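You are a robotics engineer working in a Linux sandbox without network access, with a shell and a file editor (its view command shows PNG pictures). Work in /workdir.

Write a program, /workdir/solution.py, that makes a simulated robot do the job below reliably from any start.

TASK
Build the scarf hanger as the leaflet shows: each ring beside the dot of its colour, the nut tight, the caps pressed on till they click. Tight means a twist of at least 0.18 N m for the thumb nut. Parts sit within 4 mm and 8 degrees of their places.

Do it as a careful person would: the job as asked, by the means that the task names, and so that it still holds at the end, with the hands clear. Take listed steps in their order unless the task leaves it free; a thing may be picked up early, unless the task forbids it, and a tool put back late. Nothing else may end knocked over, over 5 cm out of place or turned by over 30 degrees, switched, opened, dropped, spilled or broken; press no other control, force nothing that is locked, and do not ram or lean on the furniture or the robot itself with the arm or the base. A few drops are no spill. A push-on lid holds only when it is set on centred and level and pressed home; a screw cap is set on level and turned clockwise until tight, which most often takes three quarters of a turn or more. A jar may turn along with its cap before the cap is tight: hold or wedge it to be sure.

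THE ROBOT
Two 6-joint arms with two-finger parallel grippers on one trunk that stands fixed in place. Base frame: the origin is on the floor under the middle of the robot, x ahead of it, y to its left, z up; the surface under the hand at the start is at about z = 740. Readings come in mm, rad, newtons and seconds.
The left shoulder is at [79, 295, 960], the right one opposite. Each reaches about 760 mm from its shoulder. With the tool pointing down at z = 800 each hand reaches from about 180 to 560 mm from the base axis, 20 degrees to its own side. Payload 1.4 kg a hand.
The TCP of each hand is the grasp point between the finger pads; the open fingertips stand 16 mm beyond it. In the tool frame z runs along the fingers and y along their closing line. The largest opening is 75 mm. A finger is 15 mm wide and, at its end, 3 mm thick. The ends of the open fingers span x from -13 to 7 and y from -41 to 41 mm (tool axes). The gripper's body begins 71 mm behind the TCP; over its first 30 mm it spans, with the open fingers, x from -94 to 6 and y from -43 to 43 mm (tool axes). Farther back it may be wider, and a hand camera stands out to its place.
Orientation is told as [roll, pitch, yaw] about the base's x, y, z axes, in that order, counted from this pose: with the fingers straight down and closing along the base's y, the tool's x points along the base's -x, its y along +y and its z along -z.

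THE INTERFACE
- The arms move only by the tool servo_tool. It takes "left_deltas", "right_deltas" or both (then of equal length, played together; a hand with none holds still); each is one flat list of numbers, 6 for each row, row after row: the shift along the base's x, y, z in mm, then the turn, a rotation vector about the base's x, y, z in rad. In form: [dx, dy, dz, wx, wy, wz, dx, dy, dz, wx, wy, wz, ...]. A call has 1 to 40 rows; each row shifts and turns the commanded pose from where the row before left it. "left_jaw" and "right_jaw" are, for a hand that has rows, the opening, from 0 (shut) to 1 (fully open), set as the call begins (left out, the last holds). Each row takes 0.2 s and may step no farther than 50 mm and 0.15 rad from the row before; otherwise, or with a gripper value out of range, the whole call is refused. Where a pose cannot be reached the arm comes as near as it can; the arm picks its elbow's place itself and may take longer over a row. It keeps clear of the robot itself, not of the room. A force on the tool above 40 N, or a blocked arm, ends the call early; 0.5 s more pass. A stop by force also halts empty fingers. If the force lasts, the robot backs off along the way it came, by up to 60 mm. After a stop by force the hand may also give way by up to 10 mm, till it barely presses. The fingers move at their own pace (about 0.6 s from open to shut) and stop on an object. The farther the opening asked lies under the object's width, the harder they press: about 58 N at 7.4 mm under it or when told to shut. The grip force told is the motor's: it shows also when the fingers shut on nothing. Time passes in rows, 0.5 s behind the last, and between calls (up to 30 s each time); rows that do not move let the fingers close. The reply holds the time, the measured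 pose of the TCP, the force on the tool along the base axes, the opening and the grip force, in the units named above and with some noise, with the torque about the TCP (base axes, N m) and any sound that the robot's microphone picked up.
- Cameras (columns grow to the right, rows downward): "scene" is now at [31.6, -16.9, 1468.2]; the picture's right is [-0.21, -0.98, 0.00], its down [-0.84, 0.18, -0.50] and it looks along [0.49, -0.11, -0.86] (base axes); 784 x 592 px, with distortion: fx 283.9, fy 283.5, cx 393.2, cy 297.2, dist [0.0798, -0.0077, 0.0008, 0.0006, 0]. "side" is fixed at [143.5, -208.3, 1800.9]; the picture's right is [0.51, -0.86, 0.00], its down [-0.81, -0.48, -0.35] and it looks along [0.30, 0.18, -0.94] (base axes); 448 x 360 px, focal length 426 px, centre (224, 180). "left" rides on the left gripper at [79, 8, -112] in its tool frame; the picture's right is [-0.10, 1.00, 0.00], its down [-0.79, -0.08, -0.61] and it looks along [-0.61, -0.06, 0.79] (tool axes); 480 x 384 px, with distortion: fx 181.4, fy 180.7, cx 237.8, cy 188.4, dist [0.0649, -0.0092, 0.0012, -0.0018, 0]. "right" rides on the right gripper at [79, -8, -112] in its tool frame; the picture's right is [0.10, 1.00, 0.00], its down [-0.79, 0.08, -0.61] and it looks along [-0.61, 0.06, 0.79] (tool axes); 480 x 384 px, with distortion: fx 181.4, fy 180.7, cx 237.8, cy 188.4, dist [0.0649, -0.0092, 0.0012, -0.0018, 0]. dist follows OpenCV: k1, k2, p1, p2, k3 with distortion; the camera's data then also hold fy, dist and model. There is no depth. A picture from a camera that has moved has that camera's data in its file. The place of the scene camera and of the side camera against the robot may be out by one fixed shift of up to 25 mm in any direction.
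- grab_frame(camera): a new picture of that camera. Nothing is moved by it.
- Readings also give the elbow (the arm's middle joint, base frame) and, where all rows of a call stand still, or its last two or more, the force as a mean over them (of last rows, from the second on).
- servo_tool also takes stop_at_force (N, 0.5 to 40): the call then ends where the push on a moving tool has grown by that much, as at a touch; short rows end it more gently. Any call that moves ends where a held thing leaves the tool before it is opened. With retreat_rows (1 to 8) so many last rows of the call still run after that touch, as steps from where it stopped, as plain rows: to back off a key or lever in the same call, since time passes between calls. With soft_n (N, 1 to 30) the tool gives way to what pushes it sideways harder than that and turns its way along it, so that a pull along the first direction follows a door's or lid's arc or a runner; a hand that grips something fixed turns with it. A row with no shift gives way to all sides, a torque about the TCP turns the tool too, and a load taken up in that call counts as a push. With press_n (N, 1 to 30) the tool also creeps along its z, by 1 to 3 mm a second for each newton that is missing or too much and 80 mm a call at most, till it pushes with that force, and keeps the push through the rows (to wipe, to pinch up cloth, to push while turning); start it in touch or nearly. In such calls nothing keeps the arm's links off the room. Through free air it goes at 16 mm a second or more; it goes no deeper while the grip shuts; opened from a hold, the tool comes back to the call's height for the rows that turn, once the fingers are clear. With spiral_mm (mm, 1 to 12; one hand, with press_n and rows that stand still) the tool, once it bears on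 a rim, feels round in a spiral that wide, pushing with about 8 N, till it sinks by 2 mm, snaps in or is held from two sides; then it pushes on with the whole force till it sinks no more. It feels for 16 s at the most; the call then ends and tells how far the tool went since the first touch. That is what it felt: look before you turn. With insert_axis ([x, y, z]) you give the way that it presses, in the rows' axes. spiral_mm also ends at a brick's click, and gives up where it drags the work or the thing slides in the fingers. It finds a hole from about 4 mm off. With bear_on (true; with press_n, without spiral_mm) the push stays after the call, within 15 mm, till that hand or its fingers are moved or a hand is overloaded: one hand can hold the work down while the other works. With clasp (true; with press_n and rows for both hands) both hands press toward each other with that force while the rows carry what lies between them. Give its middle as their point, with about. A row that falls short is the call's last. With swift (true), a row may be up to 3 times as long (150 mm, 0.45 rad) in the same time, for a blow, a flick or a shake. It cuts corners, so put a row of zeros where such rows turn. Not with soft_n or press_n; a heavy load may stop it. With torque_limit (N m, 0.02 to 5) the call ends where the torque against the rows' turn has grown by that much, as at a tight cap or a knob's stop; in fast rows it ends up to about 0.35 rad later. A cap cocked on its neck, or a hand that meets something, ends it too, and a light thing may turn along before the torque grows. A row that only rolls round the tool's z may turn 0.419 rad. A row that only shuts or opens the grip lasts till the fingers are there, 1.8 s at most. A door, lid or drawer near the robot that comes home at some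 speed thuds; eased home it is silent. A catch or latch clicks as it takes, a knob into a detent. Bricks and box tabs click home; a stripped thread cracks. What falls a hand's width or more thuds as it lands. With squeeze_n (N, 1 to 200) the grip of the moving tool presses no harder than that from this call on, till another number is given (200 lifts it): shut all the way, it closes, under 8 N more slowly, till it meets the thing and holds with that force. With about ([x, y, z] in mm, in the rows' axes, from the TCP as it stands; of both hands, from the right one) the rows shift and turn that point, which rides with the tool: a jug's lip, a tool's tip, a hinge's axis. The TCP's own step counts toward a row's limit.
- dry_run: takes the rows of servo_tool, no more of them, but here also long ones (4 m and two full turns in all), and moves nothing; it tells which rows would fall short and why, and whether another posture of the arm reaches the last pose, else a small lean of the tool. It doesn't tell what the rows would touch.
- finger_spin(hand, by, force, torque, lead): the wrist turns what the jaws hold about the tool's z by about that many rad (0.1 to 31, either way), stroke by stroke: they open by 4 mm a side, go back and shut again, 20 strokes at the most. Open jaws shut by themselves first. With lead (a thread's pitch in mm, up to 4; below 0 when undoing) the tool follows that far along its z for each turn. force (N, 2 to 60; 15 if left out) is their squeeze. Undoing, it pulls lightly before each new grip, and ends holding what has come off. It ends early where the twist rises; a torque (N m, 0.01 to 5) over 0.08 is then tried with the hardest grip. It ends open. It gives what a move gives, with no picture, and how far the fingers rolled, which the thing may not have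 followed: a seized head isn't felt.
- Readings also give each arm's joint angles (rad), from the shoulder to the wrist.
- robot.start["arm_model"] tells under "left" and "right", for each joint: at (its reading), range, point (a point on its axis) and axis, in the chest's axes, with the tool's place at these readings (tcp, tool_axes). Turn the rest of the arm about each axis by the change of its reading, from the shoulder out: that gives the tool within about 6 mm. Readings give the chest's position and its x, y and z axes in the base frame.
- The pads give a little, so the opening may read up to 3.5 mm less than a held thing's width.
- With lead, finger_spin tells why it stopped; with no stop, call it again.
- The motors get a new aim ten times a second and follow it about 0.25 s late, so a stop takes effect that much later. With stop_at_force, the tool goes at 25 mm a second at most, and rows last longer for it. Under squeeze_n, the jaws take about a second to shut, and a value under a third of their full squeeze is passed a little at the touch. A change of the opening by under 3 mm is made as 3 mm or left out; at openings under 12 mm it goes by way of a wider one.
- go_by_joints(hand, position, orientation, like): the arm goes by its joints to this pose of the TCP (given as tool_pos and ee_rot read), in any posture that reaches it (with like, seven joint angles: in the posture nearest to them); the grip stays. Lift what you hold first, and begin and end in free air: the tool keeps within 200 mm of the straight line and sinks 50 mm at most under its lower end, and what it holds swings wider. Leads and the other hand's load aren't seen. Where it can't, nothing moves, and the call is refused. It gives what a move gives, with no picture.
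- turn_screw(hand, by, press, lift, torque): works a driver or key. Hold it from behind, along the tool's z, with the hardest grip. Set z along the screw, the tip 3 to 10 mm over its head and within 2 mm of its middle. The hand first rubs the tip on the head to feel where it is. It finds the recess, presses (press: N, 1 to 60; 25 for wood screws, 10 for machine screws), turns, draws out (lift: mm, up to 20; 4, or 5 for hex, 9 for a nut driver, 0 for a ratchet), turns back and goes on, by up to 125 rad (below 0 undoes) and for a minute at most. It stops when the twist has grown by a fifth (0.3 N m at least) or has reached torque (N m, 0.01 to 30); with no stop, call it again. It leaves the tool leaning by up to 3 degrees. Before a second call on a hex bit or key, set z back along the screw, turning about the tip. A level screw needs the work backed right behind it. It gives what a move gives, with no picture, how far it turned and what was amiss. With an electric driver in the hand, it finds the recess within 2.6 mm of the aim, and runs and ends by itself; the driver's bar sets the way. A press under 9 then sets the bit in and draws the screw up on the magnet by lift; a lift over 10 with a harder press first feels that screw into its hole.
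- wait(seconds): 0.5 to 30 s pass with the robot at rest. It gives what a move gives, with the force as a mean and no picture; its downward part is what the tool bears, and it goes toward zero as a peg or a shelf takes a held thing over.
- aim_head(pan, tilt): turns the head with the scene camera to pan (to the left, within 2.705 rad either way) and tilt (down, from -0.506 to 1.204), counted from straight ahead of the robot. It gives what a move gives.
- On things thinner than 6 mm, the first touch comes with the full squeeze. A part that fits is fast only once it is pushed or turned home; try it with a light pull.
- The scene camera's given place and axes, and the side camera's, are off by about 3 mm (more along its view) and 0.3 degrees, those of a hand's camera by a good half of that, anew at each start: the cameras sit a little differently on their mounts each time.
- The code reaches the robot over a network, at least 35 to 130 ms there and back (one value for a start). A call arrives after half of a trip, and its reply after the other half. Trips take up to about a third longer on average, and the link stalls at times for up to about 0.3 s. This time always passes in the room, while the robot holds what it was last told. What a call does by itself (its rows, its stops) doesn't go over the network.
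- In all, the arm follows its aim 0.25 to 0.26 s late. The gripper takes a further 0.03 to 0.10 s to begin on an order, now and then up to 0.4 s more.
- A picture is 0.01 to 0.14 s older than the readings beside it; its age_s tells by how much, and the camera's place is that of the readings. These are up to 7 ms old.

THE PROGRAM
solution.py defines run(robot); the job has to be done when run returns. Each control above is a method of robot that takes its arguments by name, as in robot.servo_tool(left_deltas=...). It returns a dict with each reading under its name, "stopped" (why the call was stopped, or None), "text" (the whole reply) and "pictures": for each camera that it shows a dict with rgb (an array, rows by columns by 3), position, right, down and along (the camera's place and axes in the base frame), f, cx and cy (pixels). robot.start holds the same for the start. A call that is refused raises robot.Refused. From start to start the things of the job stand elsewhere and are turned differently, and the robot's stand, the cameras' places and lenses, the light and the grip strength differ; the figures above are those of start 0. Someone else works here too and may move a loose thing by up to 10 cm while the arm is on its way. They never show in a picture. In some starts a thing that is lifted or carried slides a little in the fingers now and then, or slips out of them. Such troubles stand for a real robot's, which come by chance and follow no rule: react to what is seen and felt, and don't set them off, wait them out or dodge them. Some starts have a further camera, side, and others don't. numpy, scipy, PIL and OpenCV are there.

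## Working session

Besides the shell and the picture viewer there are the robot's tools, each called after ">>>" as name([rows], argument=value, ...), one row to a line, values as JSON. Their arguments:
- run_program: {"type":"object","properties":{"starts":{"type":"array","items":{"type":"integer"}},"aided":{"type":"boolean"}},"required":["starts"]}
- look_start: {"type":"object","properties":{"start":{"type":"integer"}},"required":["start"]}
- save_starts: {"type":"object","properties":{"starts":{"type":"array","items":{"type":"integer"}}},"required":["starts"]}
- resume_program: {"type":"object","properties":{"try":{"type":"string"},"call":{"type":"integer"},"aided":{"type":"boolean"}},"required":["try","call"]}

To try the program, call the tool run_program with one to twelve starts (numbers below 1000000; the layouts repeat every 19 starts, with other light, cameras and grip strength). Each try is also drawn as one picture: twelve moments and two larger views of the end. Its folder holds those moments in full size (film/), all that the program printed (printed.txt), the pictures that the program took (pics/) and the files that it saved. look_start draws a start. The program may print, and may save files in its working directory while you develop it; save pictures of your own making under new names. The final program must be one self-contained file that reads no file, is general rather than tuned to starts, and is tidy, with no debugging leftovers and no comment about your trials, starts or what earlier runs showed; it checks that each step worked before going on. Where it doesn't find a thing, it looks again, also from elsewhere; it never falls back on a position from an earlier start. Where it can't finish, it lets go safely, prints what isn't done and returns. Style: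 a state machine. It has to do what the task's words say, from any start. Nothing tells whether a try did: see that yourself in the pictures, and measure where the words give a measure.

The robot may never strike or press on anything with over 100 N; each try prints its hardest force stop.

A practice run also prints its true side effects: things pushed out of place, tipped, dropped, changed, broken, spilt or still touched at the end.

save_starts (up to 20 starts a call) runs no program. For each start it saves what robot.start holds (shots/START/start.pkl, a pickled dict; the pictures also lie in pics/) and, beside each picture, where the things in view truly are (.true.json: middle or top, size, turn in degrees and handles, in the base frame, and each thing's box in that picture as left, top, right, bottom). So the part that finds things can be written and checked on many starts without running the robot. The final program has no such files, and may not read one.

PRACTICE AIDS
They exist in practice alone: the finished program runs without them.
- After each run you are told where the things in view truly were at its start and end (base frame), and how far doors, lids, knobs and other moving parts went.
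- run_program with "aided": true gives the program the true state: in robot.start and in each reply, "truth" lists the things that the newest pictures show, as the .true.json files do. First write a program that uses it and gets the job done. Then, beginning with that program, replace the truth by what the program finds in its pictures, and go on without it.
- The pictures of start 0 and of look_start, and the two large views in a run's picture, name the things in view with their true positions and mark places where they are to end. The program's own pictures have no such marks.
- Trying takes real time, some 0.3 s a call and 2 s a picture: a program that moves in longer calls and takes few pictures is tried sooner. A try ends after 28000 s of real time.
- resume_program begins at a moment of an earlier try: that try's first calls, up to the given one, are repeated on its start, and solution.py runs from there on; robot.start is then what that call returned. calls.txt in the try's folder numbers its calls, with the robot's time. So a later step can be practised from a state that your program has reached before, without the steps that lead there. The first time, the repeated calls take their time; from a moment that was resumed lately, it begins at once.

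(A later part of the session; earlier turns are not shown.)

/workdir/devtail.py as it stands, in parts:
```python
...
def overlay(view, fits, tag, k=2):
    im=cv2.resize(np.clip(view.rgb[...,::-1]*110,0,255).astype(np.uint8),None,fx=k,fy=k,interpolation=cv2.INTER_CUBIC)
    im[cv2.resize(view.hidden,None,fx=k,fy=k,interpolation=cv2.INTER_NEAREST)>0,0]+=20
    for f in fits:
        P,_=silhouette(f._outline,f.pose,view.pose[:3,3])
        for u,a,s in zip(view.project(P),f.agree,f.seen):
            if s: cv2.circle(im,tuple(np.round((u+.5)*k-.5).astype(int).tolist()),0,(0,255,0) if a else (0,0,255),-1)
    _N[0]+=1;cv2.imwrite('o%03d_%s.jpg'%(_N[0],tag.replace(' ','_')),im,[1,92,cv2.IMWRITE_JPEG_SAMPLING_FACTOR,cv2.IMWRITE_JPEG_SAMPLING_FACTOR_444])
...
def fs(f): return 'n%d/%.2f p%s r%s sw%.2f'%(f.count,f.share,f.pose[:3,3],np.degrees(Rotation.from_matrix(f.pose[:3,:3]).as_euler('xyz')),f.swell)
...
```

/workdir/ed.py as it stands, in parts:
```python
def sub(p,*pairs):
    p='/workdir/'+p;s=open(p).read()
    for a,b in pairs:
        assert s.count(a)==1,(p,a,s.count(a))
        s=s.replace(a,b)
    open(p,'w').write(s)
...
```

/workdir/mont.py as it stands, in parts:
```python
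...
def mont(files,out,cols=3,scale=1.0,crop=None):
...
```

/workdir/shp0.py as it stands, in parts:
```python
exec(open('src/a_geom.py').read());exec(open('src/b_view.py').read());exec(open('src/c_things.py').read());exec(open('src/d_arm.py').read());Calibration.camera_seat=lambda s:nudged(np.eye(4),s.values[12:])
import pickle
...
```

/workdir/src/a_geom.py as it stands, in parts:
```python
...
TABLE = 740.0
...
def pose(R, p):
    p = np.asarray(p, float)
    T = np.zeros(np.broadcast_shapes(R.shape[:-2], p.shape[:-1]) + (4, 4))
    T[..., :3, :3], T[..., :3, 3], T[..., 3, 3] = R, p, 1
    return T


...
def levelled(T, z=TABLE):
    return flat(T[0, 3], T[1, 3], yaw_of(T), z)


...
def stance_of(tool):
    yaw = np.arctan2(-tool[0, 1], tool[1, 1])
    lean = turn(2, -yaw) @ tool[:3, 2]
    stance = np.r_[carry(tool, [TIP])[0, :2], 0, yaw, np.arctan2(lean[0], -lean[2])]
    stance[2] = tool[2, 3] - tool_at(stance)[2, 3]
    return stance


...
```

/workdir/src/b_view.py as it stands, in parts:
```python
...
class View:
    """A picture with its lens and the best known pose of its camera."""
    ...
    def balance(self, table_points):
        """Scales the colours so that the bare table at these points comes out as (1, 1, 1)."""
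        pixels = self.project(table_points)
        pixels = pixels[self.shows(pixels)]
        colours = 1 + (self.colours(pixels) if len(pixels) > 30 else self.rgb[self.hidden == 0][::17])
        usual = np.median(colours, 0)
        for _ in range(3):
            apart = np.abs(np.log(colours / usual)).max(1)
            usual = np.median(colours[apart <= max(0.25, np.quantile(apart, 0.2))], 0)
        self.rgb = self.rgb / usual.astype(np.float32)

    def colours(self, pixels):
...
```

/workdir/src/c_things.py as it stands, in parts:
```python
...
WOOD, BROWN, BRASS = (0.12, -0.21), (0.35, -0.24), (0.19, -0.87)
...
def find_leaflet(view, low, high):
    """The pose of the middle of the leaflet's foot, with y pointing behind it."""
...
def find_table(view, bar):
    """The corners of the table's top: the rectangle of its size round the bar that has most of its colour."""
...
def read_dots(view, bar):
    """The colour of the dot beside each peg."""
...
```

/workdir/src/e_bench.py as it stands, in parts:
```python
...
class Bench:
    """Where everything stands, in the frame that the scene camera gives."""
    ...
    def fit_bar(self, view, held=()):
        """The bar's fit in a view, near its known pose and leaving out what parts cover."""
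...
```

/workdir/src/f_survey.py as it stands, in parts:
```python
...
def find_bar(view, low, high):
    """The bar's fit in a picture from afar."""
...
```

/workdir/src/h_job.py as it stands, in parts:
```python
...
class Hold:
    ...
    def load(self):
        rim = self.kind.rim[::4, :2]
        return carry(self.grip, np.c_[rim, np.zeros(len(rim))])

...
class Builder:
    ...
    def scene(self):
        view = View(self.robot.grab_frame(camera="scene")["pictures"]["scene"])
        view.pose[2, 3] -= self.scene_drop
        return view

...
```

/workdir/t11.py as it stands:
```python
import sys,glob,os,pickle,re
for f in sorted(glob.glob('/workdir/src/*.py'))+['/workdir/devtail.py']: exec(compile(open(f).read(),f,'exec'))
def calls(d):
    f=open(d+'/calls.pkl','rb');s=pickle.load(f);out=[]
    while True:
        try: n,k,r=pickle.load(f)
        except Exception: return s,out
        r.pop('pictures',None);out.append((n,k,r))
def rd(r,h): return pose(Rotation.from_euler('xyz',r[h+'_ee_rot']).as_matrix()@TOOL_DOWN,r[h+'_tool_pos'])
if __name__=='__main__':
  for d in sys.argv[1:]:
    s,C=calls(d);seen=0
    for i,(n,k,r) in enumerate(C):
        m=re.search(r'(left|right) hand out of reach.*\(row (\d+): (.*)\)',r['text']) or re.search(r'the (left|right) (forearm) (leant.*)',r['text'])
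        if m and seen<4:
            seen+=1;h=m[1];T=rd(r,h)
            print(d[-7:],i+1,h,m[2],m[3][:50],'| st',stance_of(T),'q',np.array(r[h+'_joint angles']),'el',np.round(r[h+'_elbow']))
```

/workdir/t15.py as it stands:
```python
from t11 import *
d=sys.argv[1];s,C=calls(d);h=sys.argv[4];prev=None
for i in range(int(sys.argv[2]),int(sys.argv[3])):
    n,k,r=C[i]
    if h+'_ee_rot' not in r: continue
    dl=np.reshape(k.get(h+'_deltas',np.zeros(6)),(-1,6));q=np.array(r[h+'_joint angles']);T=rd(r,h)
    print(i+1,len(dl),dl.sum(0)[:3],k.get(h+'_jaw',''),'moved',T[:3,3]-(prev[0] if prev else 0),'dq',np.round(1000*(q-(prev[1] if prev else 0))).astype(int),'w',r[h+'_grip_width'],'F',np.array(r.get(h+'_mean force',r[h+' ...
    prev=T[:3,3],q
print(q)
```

```bash
cd /workdir; sed -n '1,36p;594,645p' runs/029_start49/printed.txt | cut -c1-170
```

```text
== 0 EXPLORE 0s real 0
Trying to find the bar, the table and the leaflet: the leaflet or the dots are not in sight.
== 4 RECOVER 6s real 6
== 4 EXPLORE 6s real 6
bench [458.15 -89.51] -85.74 [ 346.15 -557.51] [741.15 376.49] [617.55 -37.8 ] ['pink', 'orange', 'green', 'blue', 'purple']
== 8 SURVEY 15s real 12
survey n197/0.68 p[463.06 -87.04 731.16] r[  0.4    0.48 -85.37] sw-0.17 ['ho', 'cl', 'th', 'pi', 'or', 'gr', 'bl', 'pu', 'ca', 'ca', 'ca', 'ca', 'ca']
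== 9 PLAN 15s real 16
== 9 CALIBRATE 15s real 16
calib 0.18 115
calib 1.75 118
calib 3.26 129
Trying to learn where an arm truly is: the bar has not stayed in sight and in place.
== 26 RECOVER 64s real 52
== 26 SURVEY 64s real 52
survey n200/0.69 p[461.33 -86.22 734.17] r[  0.26   0.62 -85.27] sw-0.19 ['ho', 'cl', 'th', 'pi', 'or', 'gr', 'bl', 'pu', 'ca', 'ca', 'ca', 'ca', 'ca']
== 27 PLAN 64s real 56
== 27 CALIBRATE 64s real 56
calib 0.14 130
calib 2.58 149
calib 4.06 112
calib 6.23 191
Trying to learn where an arm truly is: the bar has not stayed in sight and in place.
== 43 RECOVER 108s real 96
== 43 SURVEY 108s real 96
survey n193/0.67 p[461.66 -86.4  733.66] r[  0.26   0.68 -85.25] sw-0.18 ['ho', 'cl', 'th', 'pi', 'or', 'gr', 'bl', 'pu', 'ca', 'ca', 'ca', 'ca', 'ca']
== 44 PLAN 108s real 101
== 44 CALIBRATE 108s real 101
calib 0.05 222
calib 1.31 168
calib 2.61 197
calib 3.04 122
Trying to learn where an arm truly is: the bar has not stayed in sight and in place.
== 60 RECOVER 149s real 142
== 60 SURVEY 149s real 142
survey n197/0.68 p[461.36 -86.59 734.16] r[  0.26   0.64 -85.27] sw-0.20 ['ho', 'cl', 'th', 'pi', 'or', 'gr', 'bl', 'pu', 'ca', 'ca', 'ca', 'ca', 'ca']
SEATED blue ring n68/0.64 p[ 416.78 -210.77  738.38] r[ -0.43   0.23 -96.12] sw-0.09 [-0.39  0.45 -1.54 -0.01  0.01 -0.  ]
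== 760 SURVEY 1595s real 1231
survey n106/0.74 p[ 448.13 -134.42  735.06] r[  0.06   0.48 -96.  ] sw-0.09 ['pu', 'ca', 'ca', 'ca', 'ca', 'ca']
== 762 PLAN 1602s real 1235
HOP purple ring right [  0.   -43.5    1.78  57.8 ] 0.00 [ 574.25 -338.11] [ 406.67 -286.92] True 1.46
== 762 PICK 1602s real 1235
pick purple ring n83/0.68 p[ 582.99 -344.05  738.53] r[  0.08   0.03 -65.83] sw-0.02 [ 8.74 -5.94 -1.47]
low [ 0.28 -1.11] 5.00 0.18
shut 8.17 55.30
grip n59/0.54 p[ 232.35 -615.01  740.28] r[   0.06    0.01 -102.61] sw0.05 [7.15 0.06 0.09] 55.30
  TEXT 777 right hand out of reach, approached as far as the arm can: row 3 (row 3: the arm can't take that pose from this posture; short by 9.0 mm and 0.0 rad)
== 777 MOUNT 1624s real 1247
  TEXT 778 heard: thud
grip n50/0.46 p[ 328.9  -319.    754.05] r[   0.57    1.07 -102.73] sw0.05 [ 0.03 -0.06  0.16] 55.30
slid [-0.03 -0.06 -0.16] [-0.13 -1.58  0.12]
Trying to put the part on its pin: the bar is not where it was.
== 779 RECOVER 1628s real 1254
== 780 LAY 1630s real 1256
== 787 SURVEY 1643s real 1266
survey n136/0.72 p[ 406.83 -110.7   728.47] r[   0.07   -0.31 -124.75] sw-0.01 ['pu', 'ca', 'ca', 'ca', 'ca', 'ca']
== 789 PLAN 1649s real 1272
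site 4.09 [60.    0.    0.    0.    0.    0.61]
== 789 SLIDE 1649s real 1276
low [-0.3  -0.86] 2.10 0.75
shut 2.84 54.20
slide [61.95 -0.43  0.    0.    0.    0.59]
slide [ 2.58 -2.61  0.    0.    0.   -0.  ]
== 806 SURVEY 1682s real 1302
survey n99/0.70 p[ 462.47 -106.11  736.11] r[ -0.02   0.36 -89.98] sw-0.08 ['pu', 'ca', 'ca', 'ca', 'ca', 'ca']
== 808 PLAN 1689s real 1306
HOP purple ring right [  0.   -43.5    1.78  57.8 ] 0.00 [ 574.56 -334.68] [ 437.23 -262.12] True 1.47
== 808 PICK 1689s real 1307
pick purple ring n82/0.69 p[ 583.59 -340.57  738.48] r[  0.09   0.03 -67.04] sw-0.03 [ 9.04 -5.89 -1.52]
low [-0.98 -0.43] 1.61 -0.30
shut 2.29 55.40
grip n51/0.49 p[ 243.48 -606.    739.53] r[  -0.16    0.   -102.7 ] sw0.06 [ 4.79 -0.02 -0.17] 55.40
  TEXT 823 right hand out of reach, approached as far as the arm can: row 2 (row 2: the arm can't take that pose from this posture; short by 5.0 mm and 0.0 rad)
== 823 MOUNT 1710s real 1320
grip n51/0.50 p[ 321.45 -338.83  752.84] r[   0.33    0.69 -103.09] sw-0.06 [ 0.61 -0.09 -0.29] 55.30
slid [-0.62 -0.09  0.26] [ 0.22 -2.61  0.39]
Trying to put the part on its pin: the bar is not where it was.
== 825 RECOVER 1714s real 1326
== 826 LAY 1716s real 1328
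  TEXT 834 right hand out of reach, approached as far as the arm can: row 1 (row 1: the arm can't take that pose from this posture; short by 4.0 mm and 0.0 rad)
== 834 SURVEY 1729s real 1338
survey n138/0.73 p[439.3  -58.95 727.86] r[   0.07   -0.06 -116.55] sw-0.03 ['pu', 'ca', 'ca', 'ca', 'ca', 'ca']
== 836 PLAN 1735s real 1344
site 4.68 [20.    0.    0.    0.    0.    0.46]
Trying to choose the next step: no hand can bring the cap to its place.
== 836 RECOVER 1735s real 1355
== 836 SURVEY 1735s real 1355
survey n117/0.80 p[436.3  -57.56 734.49] r[   0.08   -0.18 -116.53] sw-0.11 ['pu', 'ca', 'ca', 'ca', 'ca', 'ca']
```

View /workdir/runs/029_start49/film.png

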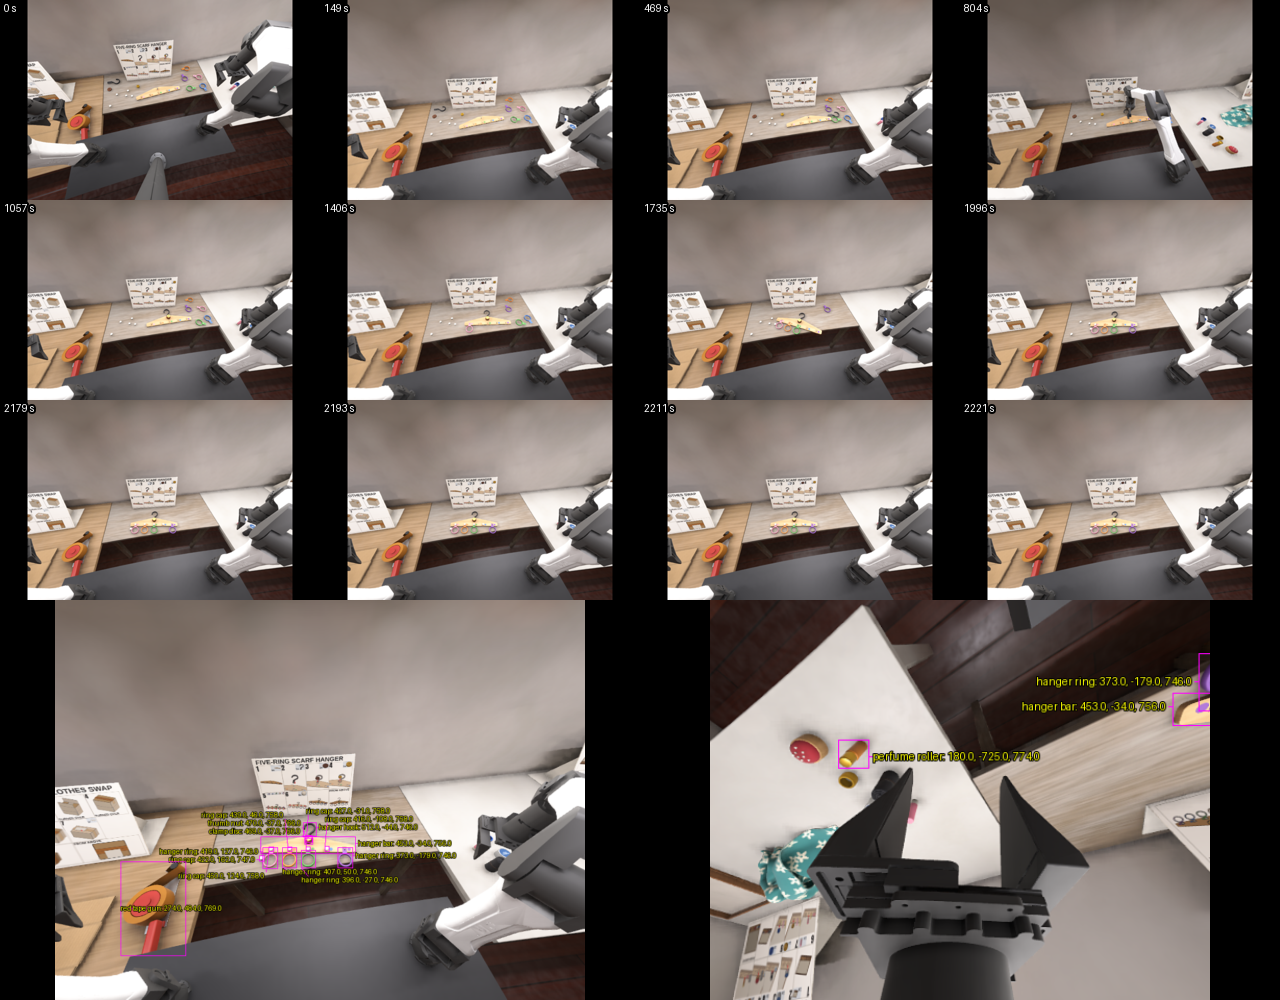

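```bash
cd /workdir; python3 t15.py runs/029_start49 762 780 right; python3 - <<'E'
from t11 import *
s,C=calls('runs/029_start49')
for i in (776,777):
    n,k,r=C[i];print(n,np.cumsum(np.reshape(k['right_deltas'],(-1,6)),0)[:,:3].round(0).tolist(),stance_of(rd(r,'right')))
E
```

```text
763 27 [ 320.6  157.6 -184.9] 1.0 moved [ 533.4 -367.3  788.8] dq [ -72 1243    0  642 1297 1609 -660] w 75.0 F [ 0.99  0.03 -0.51]
765 5 [ 10.3  -8.6 -13.8]  moved [ 12.6  -7.3 -11.7] dq [  -8  129    0 -214   78    0  -73] w 75.0 F [2.3 0.  0.4]
766 3 [-2.2 -1.8 -8.2]  moved [ -5.4  -1.  -10.2] dq [ -2 -44   0 129 -76   0  -2] w 75.0 F [-7.2  0.8 -0.1]
767 3 [ 2.7 -0.9 -4. ]  moved [ 6.1 -1.7 -1.6] dq [  -2   63    0 -121   48    5    0] w 75.0 F [ 2.8 -0.4  0.8]
768 5 [ 0.  0. -8.]  moved [-0.4 -0.2 -7.2] dq [  0  -7   0  42 -36   0   0] w 75.0 F [1.03 0.19 0.97]
769 3 [ 0.  0. -2.]  moved [0.1 0.1 0. ] dq [ 0  5  0 -9  5  0  0] w 75.0 F [-1.28  0.55  1.39]
770 2 [0.  0.  4.4]  moved [-0.6 -0.1  0.3] dq [0 0 0 0 3 0 0] w 75.0 F [0.3 0.4 0.2]
771 2 [0.  0.  1.7]  moved [-0.8 -0.3  0.6] dq [  0   9   0 -19  16   0  -2] w 75.0 F [ 1.5 -0.3  0.2]
772 2 [0.  0.  1.5]  moved [0.  0.1 0.2] dq [ 0  2  0 -3  2  0  0] w 75.0 F [ 2.6 -0.2  0.4]
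773 2 [0.  0.  1.5]  moved [-0.5  0.1  0.3] dq [ 0  0  0 -4  5  0  0] w 75.0 F [ 1.2 -0.2 -1.1]
774 2 [0.  0.  1.5]  moved [-0.5 -0.1  3.7] dq [  0  -2   0 -12  14   0   0] w 75.0 F [-2.6  0.4 -0.1]
775 4 [0. 0. 0.] 0.0 moved [ 1.8 -0.6  2.9] dq [ -2 -12   0  14 -10   0   0] w 55.3 F [-0.27  0.1  -0.17]
777 5 [ 5.1 -0.4 30.7]  moved [ 2.1 -0.3 14.7] dq [   0   43    0 -150  101    0    0] w 55.3 F [ 1.8 -0.1 -1.7]
778 18 [-187.7   79.1    0.3]  moved [-193.9   80.3   -3.4] dq [ 124 -855    0 1668 -782   -8  643] w 55.3 F [-1.51  0.22 -0.44]
780 5 [ 0.3  0.  30.3]  moved [ 2.8  0.2 29.5] dq [  2 -66   0 -41 103   0   3] w 55.3 F [-0.2  0.4 -1.1]
[ 0.04  0.51  0.    1.92  0.77  1.61 -0.09]
servo_tool [[1.0, -0.0, 8.0], [3.0, -0.0, 15.0], [4.0, -0.0, 23.0], [5.0, -0.0, 31.0], [5.0, -0.0, 31.0]] [ 547.07 -379.45   24.61    0.65   -0.05]
servo_tool [[-17.0, 11.0, -0.0], [-33.0, 22.0, 0.0], [-49.0, 33.0, 0.0], [-65.0, 44.0, 0.0], [-81.0, 55.0, 0.0], [-97.0, 66.0, 0.0], [-113.0, 77.0, 0.0], [-113.0, 77.0, 0.0], [-128.0, 77.0, 0.0], [-143.0, 78.0, 0.0], [-158.0, 78.0, 0.0], [-173.0, 79.0, 0.0], [-188.0, 84.0, 0.0], [-188.0, 84.0, 0.0], [-188.0, 84.0, 0.0], [-188.0, 79.0, 0.0], [-188.0, 79.0, 0.0], [-188.0, 79.0, 0.0]] [ 352.74 -298.84   21.18    0.13   -0.06]
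```

```bash
cd /workdir; sed -n '37,62p' runs/029_start49/printed.txt | cut -c1-170; ls runs/029_start49/pics | head -5; cd runs/029_start49; python3 - <<'E'
import sys,glob,cv2,json;sys.path.insert(0,'/workdir');import mont
P=sorted(glob.glob('pics/*scene.png'))[:3];print(P)
for p in P: print({k:v for k,v in json.load(open(p[:-4]+'.json')).items() if k in('position','f','along')})
F=sorted(glob.glob('o0[01]*_bar.jpg'))[1:10]
mont.mont(F,'/workdir/tmp/a.png',3,0.5)
mont.mont(P[:2],'/workdir/tmp/b.png',1,2.0,(150,150,650,400))
E
```

```text
== 61 PLAN 149s real 147
== 61 CALIBRATE 149s real 147
calib 0.04 166
Trying to learn where an arm truly is: the bar has not stayed in sight and in place.
== 77 RECOVER 191s real 177
== 77 SURVEY 191s real 177
survey n197/0.68 p[461.25 -86.53 734.36] r[  0.23   0.62 -85.29] sw-0.19 ['ho', 'cl', 'th', 'pi', 'or', 'gr', 'bl', 'pu', 'ca', 'ca', 'ca', 'ca', 'ca']
== 78 PLAN 191s real 179
== 78 CALIBRATE 191s real 179
calib 0.04 205
calib 2.03 147
calib 3.15 183
Trying to learn where an arm truly is: the bar has not stayed in sight and in place.
== 94 RECOVER 232s real 209
== 94 SURVEY 232s real 209
survey n195/0.68 p[461.5  -86.5  733.94] r[  0.24   0.62 -85.28] sw-0.18 ['ho', 'cl', 'th', 'pi', 'or', 'gr', 'bl', 'pu', 'ca', 'ca', 'ca', 'ca', 'ca']
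== 95 PLAN 232s real 211
== 95 CALIBRATE 232s real 211
calib 0.04 114
calib 1.35 140
calib 1.38 170
calib 1.55 156
Trying to learn where an arm truly is: the bar has not stayed in sight and in place.
== 111 RECOVER 274s real 240
== 111 SURVEY 274s real 240
survey n191/0.66 p[461.07 -86.78 734.75] r[  0.24   0.48 -85.39] sw-0.19 ['ho', 'cl', 'th', 'pi', 'or', 'gr', 'bl', 'pu', 'ca', 'ca', 'ca', 'ca', 'ca']
000_left.json
000_left.png
000_right.json
000_right.png
000_scene.json
['pics/000_scene.png', 'pics/005_scene.png', 'pics/010_scene.png']
{'position': [24.8, -15.5, 1462.2], 'along': [0.4239, -0.0924, -0.901], 'f': 279.1}
{'position': [41.3, 0.0, 1476.0], 'along': [0.5817, -0.0002, -0.8134], 'f': 279.1}
{'position': [47.6, -14.1, 1485.1], 'along': [0.6522, -0.0982, -0.7516], 'f': 279.1}
```

View /workdir/tmp/a.png

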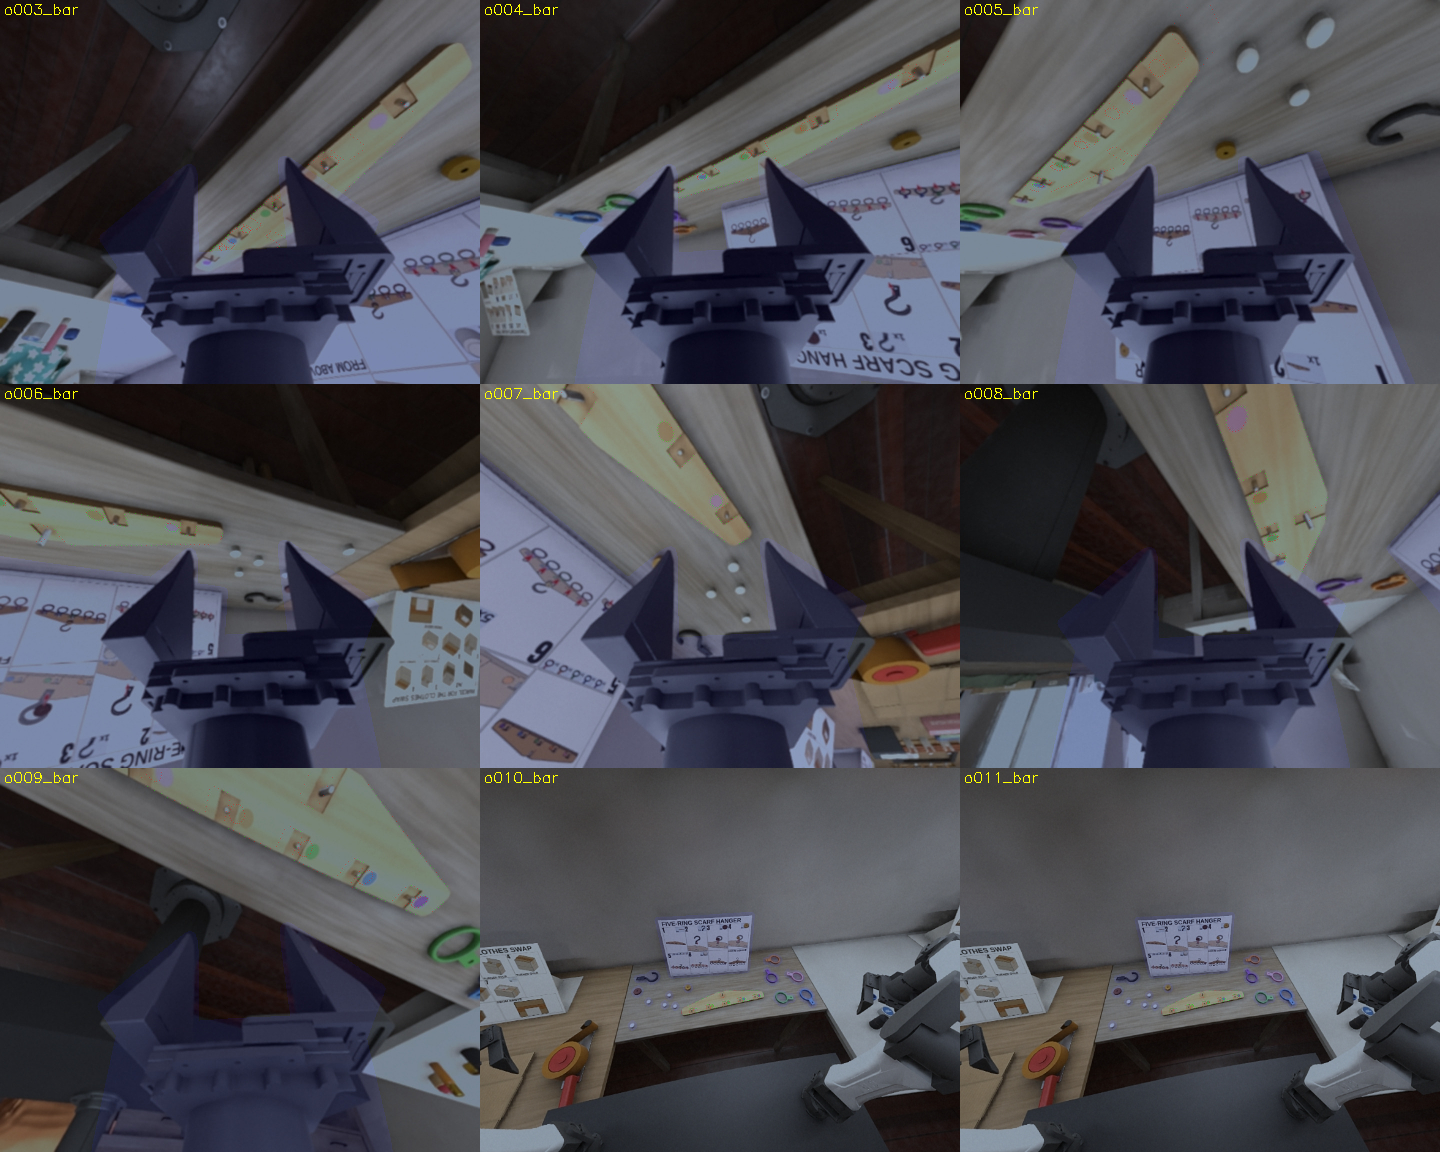

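View /workdir/tmp/b.png

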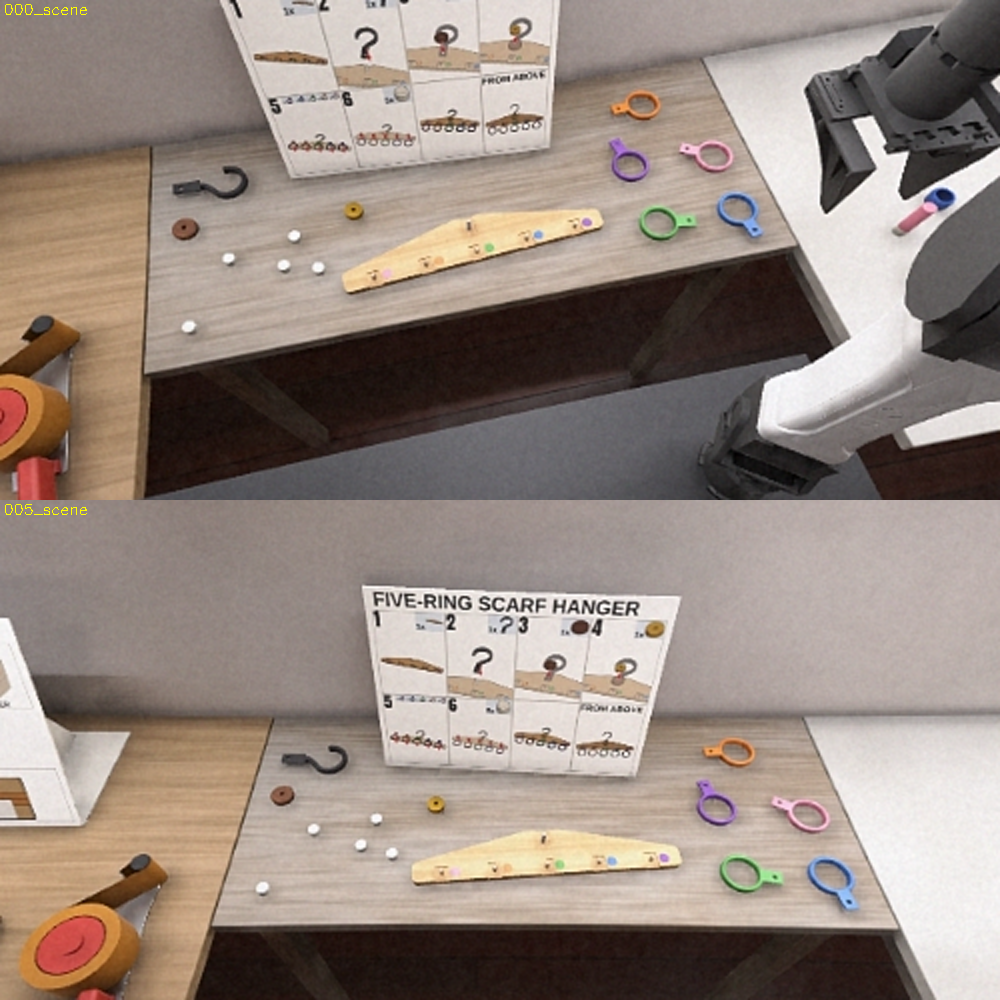

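```bash
cd /workdir/runs/029_start49; python3 - <<'E'
import sys,glob,cv2,json;sys.path.insert(0,'/workdir');import mont
F=['o003_bar.jpg','o005_bar.jpg','o007_bar.jpg','o009_bar.jpg']
mont.mont(F,'/workdir/tmp/a.png',2,0.9,(0,0,960,560))
ims=[cv2.imread(f)[c[1]:c[1]+120,c[0]:c[0]+240] for f,c in (('o011_bar.jpg',(640,700)),('../029_start53/o037_bar.jpg',(680,620)))]
mont.mont(ims,'/workdir/tmp/b.png',1,5)
E
ls pics | sed -n 5,30p | tr '\n' ' '
```

```text
000_scene.json 000_scene.png 000_side.json 000_side.png 005_scene.json 005_scene.png 010_scene.json 010_scene.png 011_scene.json 011_scene.png 014_left.json 014_left.png 016_left.json 016_left.png 019_left.json 019_left.png 021_left.json 021_left.png 024_left.json 024_left.png 027_left.json 027_left.png 029_left.json 029_left.png 033_scene.json 033_scene.png 
```

View /workdir/tmp/a.png

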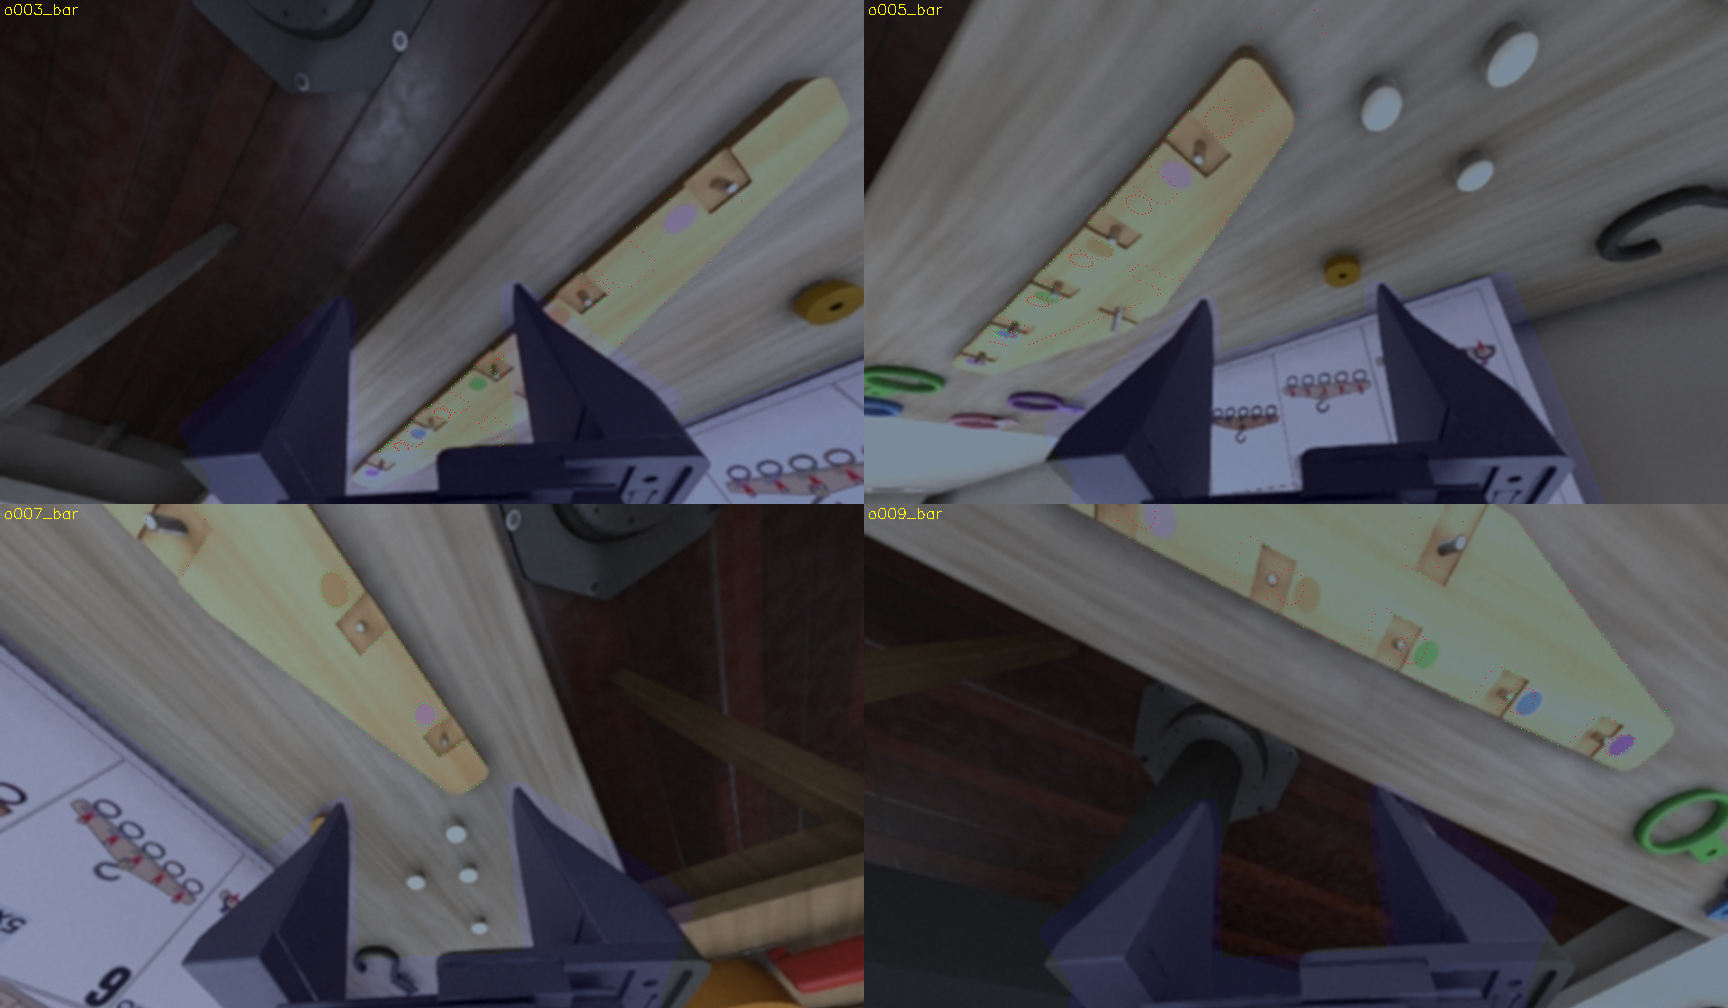

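View /workdir/tmp/b.png

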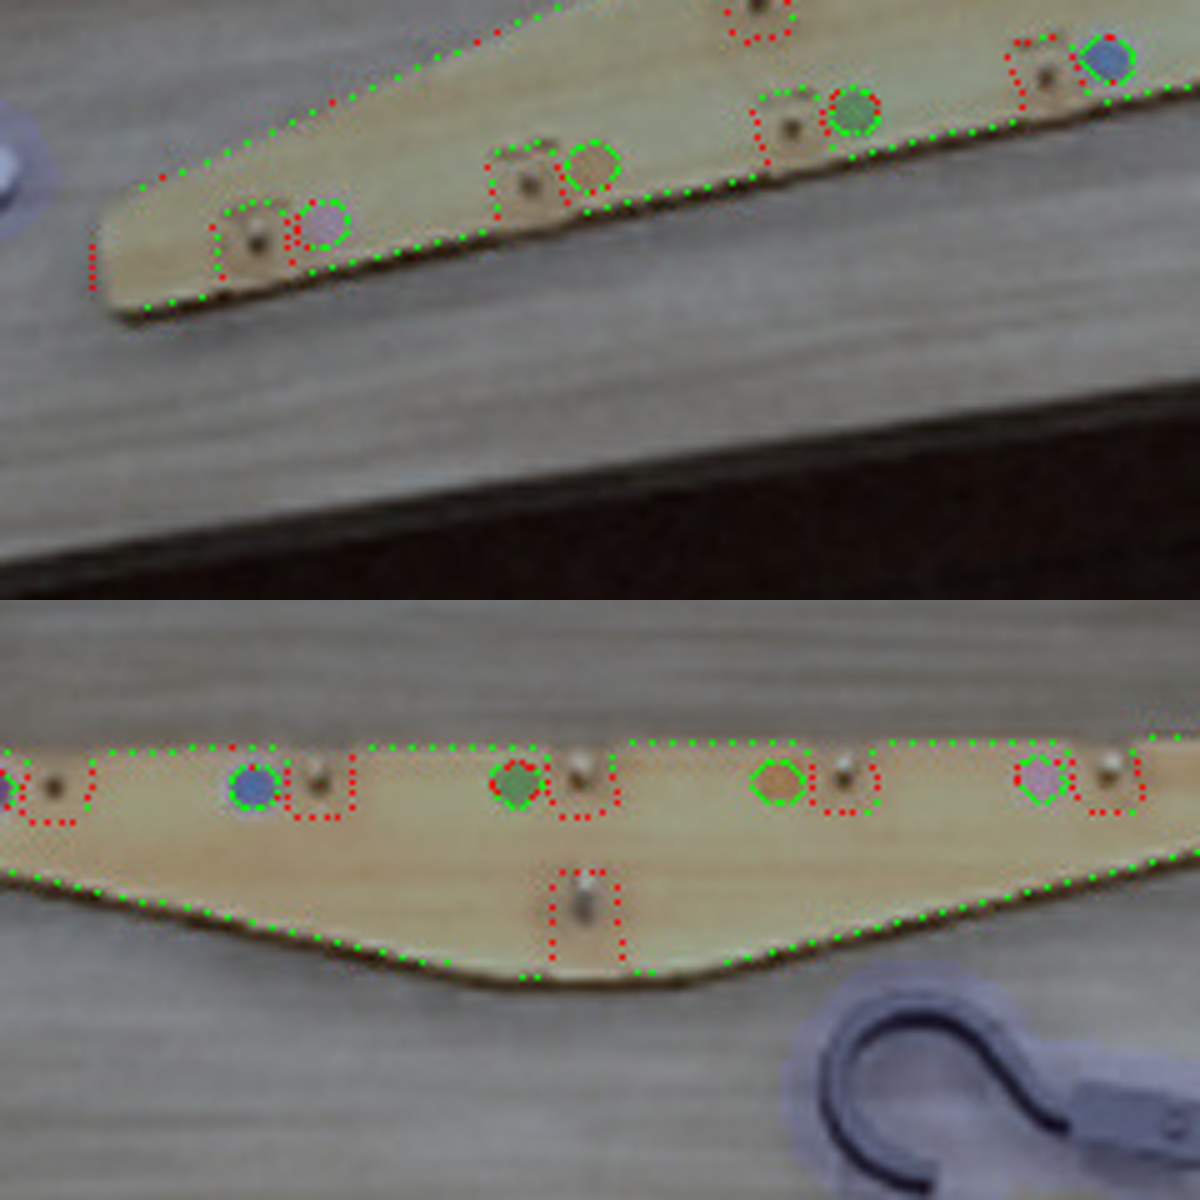

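```bash
cd /workdir; cat off.py dump.py | head -70; python3 - <<'E'
import cv2,numpy as np
for f,pts in (('runs/029_start49/pics/029_left.png',[(300,50),(380,100),(250,20),(100,80),(60,40)]),('runs/029_start49/pics/019_left.png',[(190,70),(150,130),(110,170),(300,100),(245,86)])):
    im=cv2.imread(f)[...,::-1]
    print([im[y-2:y+3,x-2:x+3].mean((0,1)).round().tolist() for x,y in pts])
E
```

```text
"""python3 off.py RUN_DIR CALL STATE [nstates]: replay from a checkpoint with current sources"""
import sys,glob,os
for f in sorted(glob.glob('/workdir/src/*.py'))+['/workdir/devtail.py']: exec(compile(open(f).read(),f,'exec'))
def resume(d,n,state=None):
    d=os.path.abspath(d);first=min(int(os.path.basename(f)[1:-4]) for f in glob.glob(d+'/s[0-9]*.pkl'));first=first if first>10 else 0
    b=load_state(Replay(d+'/calls.pkl',n-first),d+'/s%d.pkl'%n)
    if state: b.state=State[state]
    return b
def checkpoint(b): print('==',b.state.name)
if __name__=='__main__':
    b=resume(sys.argv[1],int(sys.argv[2]),sys.argv[3]);os.system('rm -rf /workdir/tmp/rp');os.makedirs('/workdir/tmp/rp');os.chdir('/workdir/tmp/rp')
    try:
        for _ in range(int(sys.argv[4])): checkpoint(b);b.state=getattr(b,b.state.name.lower())()
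    except (EOFError,Trouble) as e: print('END',e)
"""dump the best_fit problems of PICK and MOUNT states of a run"""
import sys
src=open(sys.argv[1]+'/solution.py').read() if len(sys.argv)>2 else open('/workdir/solution.py').read()
exec(compile(src,'solution','exec'))
import glob,os,copy
d=os.path.abspath(sys.argv[1]);os.chdir('/workdir/tmp/rp')
calls=[];f=open(d+'/calls.pkl','rb');start=pickle.load(f)
offs=[]
while True:
    p=f.tell()
    try: pickle.load(f)
    except EOFError: break
    offs.append(p)
out=[];cur={}
_bf=best_fit
def best_fit(view,outline,expected,spread,tries=6):
    fit=_bf(view,outline,expected,spread,tries)
    who=sys._getframe(1).f_code.co_name
    if who!='fit_bar':
        fr=sys._getframe(1).f_locals
        kind=fr['self'].kind if who=='fitted' else fr['kind'] if who=='pick' else fr['seat'].kind
        v=dict(view.__dict__);v['rgb']=v['rgb'].astype(np.float16);v['hidden']=v['hidden'].copy()
        out.append(dict(run=os.path.basename(d),who=who if who!='fitted' else sys._getframe(2).f_code.co_name,kind=kind.name,view=v,shift=(kind.outline-outline)[0,:2],expected=expected,spread=np.array(spread),pose=fit.pose,share=fit.share,call=cur['b'].robot.n+cur['b'].robot.base,state=cur['n']))
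    return fit
def note(*a): pass
for n in sorted(int(os.path.basename(x)[1:-4]) for x in glob.glob(d+'/s[0-9]*.pkl')):
    r=Replay(d+'/calls.pkl')
    if n>=len(offs): continue
    r.f.seek(offs[n]);b=load_state(r,d+'/s%d.pkl'%n);cur.update(b=b,n=n)
    if b.state.name in('PICK','MOUNT','INSPECT'):
        try: getattr(b,b.state.name.lower())()
        except (Trouble,EOFError) as e: print(n,e)
pickle.dump(out,open('/workdir/tmp/ds/%s.pkl'%os.path.basename(d),'wb'));print(len(out))
[[254.0, 254.0, 203.0], [254.0, 254.0, 206.0], [255.0, 253.0, 201.0], [64.0, 45.0, 29.0], [207.0, 182.0, 162.0]]
[[251.0, 208.0, 153.0], [246.0, 206.0, 155.0], [254.0, 254.0, 205.0], [180.0, 158.0, 140.0], [202.0, 184.0, 172.0]]
```

```bash
cd /workdir; cat ed.py; ls shots | wc -l; python3 - <<'E'
from ed import *
sub('src/b_view.py',('''        """Scales the colours so that the bare table at these points comes out as (1, 1, 1)."""
''','''        """Scales the colours so that the bare table at these points comes out as (1, 1, 1), and gives
        overexposed wood its hue back."""
'''),('''        self.rgb = self.rgb / usual.astype(np.float32)
''','''        raw, self.rgb = self.rgb, self.rgb / usual.astype(np.float32)
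        r, g, b = np.moveaxis(self.rgb, -1, 0)
        np.maximum(g, b / np.exp(WOOD[1]), out=g, where=(raw[..., 1] > 248) & (raw[..., 2] < 230))
        np.maximum(r, g * np.exp(WOOD[0]), out=r, where=(raw[..., 0] > 248) & (b < 0.92 * g))
'''))
E
cat > t32.py <<'E'
from t11 import *
def note(*a): pass
for d in sorted(sum((glob.glob('runs/%s_start*'%r) for r in sys.argv[1:]),[])):
    f=open(d+'/calls.pkl','rb');s=pickle.load(f)
    while True:
        n,k,r=pickle.load(f)
        if n=='grab_frame': break
    view=View(r['pictures']['scene'])
    x, y = np.meshgrid(np.arange(380, 560, 6), np.arange(-350, 350, 6))
    view.balance(np.c_[x.ravel(), y.ravel(), np.full(x.size, TABLE)])
    try: fit=find_bar(view,(200,-400),(760,400))
    except Trouble as e: print(d,e);overlay(view,[],'x');continue
    view.pose[2,3]-=fit.pose[2,3]-TABLE;bar=levelled(fit.pose);low,high=find_table(view,bar)
    leaflet = find_leaflet(view, (low[0] + 150, bar[1, 3] - 250), (high[0] - 60, bar[1, 3] + 250));c=read_dots(view,bar)
    f2=Bench(bar,c,low,high,leaflet).fit_bar(view) if c and leaflet is not None else fit
    print(d[-7:],fs(fit),low,None if leaflet is None else leaflet[:2,3]-low,c and ''.join(x[0] for x in c),'%d/%.2f z%.1f'%(f2.count,f2.share,f2.pose[2,3]))
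E
python3 t32.py 029 027 026
```

```text
def sub(p,*pairs):
    p='/workdir/'+p;s=open(p).read()
    for a,b in pairs:
        assert s.count(a)==1,(p,a,s.count(a))
        s=s.replace(a,b)
    open(p,'w').write(s)
def cut(p,a,b,new):
    p='/workdir/'+p;s=open(p).read();assert s.count(a)==1,(a,s.count(a));i=s.index(a);j=s.index(b,i+1) if b else len(s)
    open(p,'w').write(s[:i]+new+s[j:])
19
start22 n130/0.69 p[486.92 -48.63 734.94] r[ -0.07  -0.61 113.49] sw-0.05 [ 338.92 -518.63] [282.44 465.25] pogbp 191/0.66 z739.5
start25 n116/0.62 p[547.68 -97.44 731.54] r[  0.13   0.05 -89.91] sw-0.05 [ 405.68 -565.44] [281.17 468.1 ] pogbp 189/0.66 z740.1
start29 n132/0.70 p[330.02 -11.53 732.02] r[  0.15   0.01 -80.6 ] sw-0.13 [ 246.02 -461.53] [203.81 456.32] pogbp 188/0.65 z740.1
start31 n115/0.61 p[ 472.19 -106.53  733.6 ] r[-0.02  0.14 67.69] sw0.03 [ 338.19 -558.53] [270.28 461.19] pogbp 173/0.60 z741.1
start34 n120/0.64 p[348.65  44.37 730.03] r[-0.1  -0.06 91.98] sw-0.07 [ 296.65 -461.63] [283.98 491.22] pogbp 200/0.69 z740.2
start37 n141/0.75 p[ 506.1  -168.73  735.22] r[ -0.06  -0.26 116.11] sw-0.02 [ 358.1  -618.73] [283.64 468.83] pogbp 208/0.72 z740.0
start38 n158/0.84 p[424.37 -77.1  727.16] r[  0.14  -0.23 -91.88] sw-0.03 [ 296.37 -531.1 ] [242.92 480.27] pogbp 228/0.79 z740.4
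start46 n151/0.80 p[445.89  -0.93 732.45] r[-0.1  -0.02 94.41] sw0.01 [ 295.89 -480.93] [282.98 466.5 ] pogbp 200/0.69 z741.0Traceback (most recent call last):
  File "/workdir/t32.py", line 4, in <module>
    f=open(d+'/calls.pkl','rb');s=pickle.load(f)
FileNotFoundError: [Errno 2] No such file or directory: 'runs/027_start0/calls.pkl'
```

```bash
cd /workdir; python3 t32.py 029; mv o0*_x.jpg tmp/ 2>/dev/null
```

```text
start40 n130/0.69 p[360.53 107.09 728.36] r[-0.07  0.13 91.06] sw-0.03 [ 258.53 -418.91] [279.13 479.57] pogbp 177/0.61 z740.4
start41 n135/0.72 p[505.5 -56.9 736. ] r[ -0.08  -0.47 113.18] sw-0.05 [ 357.5 -528.9] [282.09 466.48] pogbp 194/0.67 z738.9
start43 n163/0.87 p[466.54 -70.31 735.92] r[  0.44   0.13 -71.12] sw-0.08 [ 364.54 -576.31] [270.36 451.45] pogbp 215/0.75 z740.1
start44 n106/0.56 p[ 557.77 -105.34  724.48] r[ -0.05   0.06 -89.99] sw-0.05 [ 413.77 -571.34] [284.68 466.3 ] pogbp 180/0.62 z741.2
start45 n153/0.81 p[346.05  23.44 738.1 ] r[  0.09   0.19 -98.37] sw-0.14 [ 252.05 -476.56] [280.51 468.95] pogbp 234/0.81 z739.1
start47 n125/0.66 p[477.85 -41.04 713.56] r[  0.09  -0.31 -92.68] sw0.06 [ 303.85 -517.04] [268.85 486.87] pogbp 191/0.66 z745.5
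start48 n122/0.65 p[343.63 -21.42 734.51] r[  0.12   0.01 -80.99] sw-0.14 [ 259.63 -475.42] [204.53 459.26] pogbp 174/0.60 z740.6
start49 n122/0.65 p[464.25 -86.9  729.2 ] r[  0.22   0.18 -85.58] sw-0.06 [ 352.25 -554.9 ] [273.21 517.22] None 122/0.65 z729.2
start51 n139/0.74 p[445.22  -2.67 734.38] r[  0.4   -0.21 -94.14] sw-0.10 [ 341.22 -476.67] [283.7  468.94] pogbp 199/0.69 z739.1
start53 n116/0.62 p[350.03  22.03 734.83] r[ 0.03 -0.17 91.94] sw-0.09 [ 298.03 -479.97] [283.71 487.4 ] pogbp 193/0.67 z736.9
start54 n165/0.88 p[458.95 -56.06 730.86] r[  0.26   0.22 -89.75] sw-0.03 [ 308.95 -518.06] [283.05 457.27] pogbp 239/0.83 z739.9
start55 n123/0.65 p[375.   -29.52 727.11] r[-0.12 -0.21 94.24] sw-0.05 [ 305.   -511.52] [279.94 483.78] pogbp 179/0.62 z742.3
```

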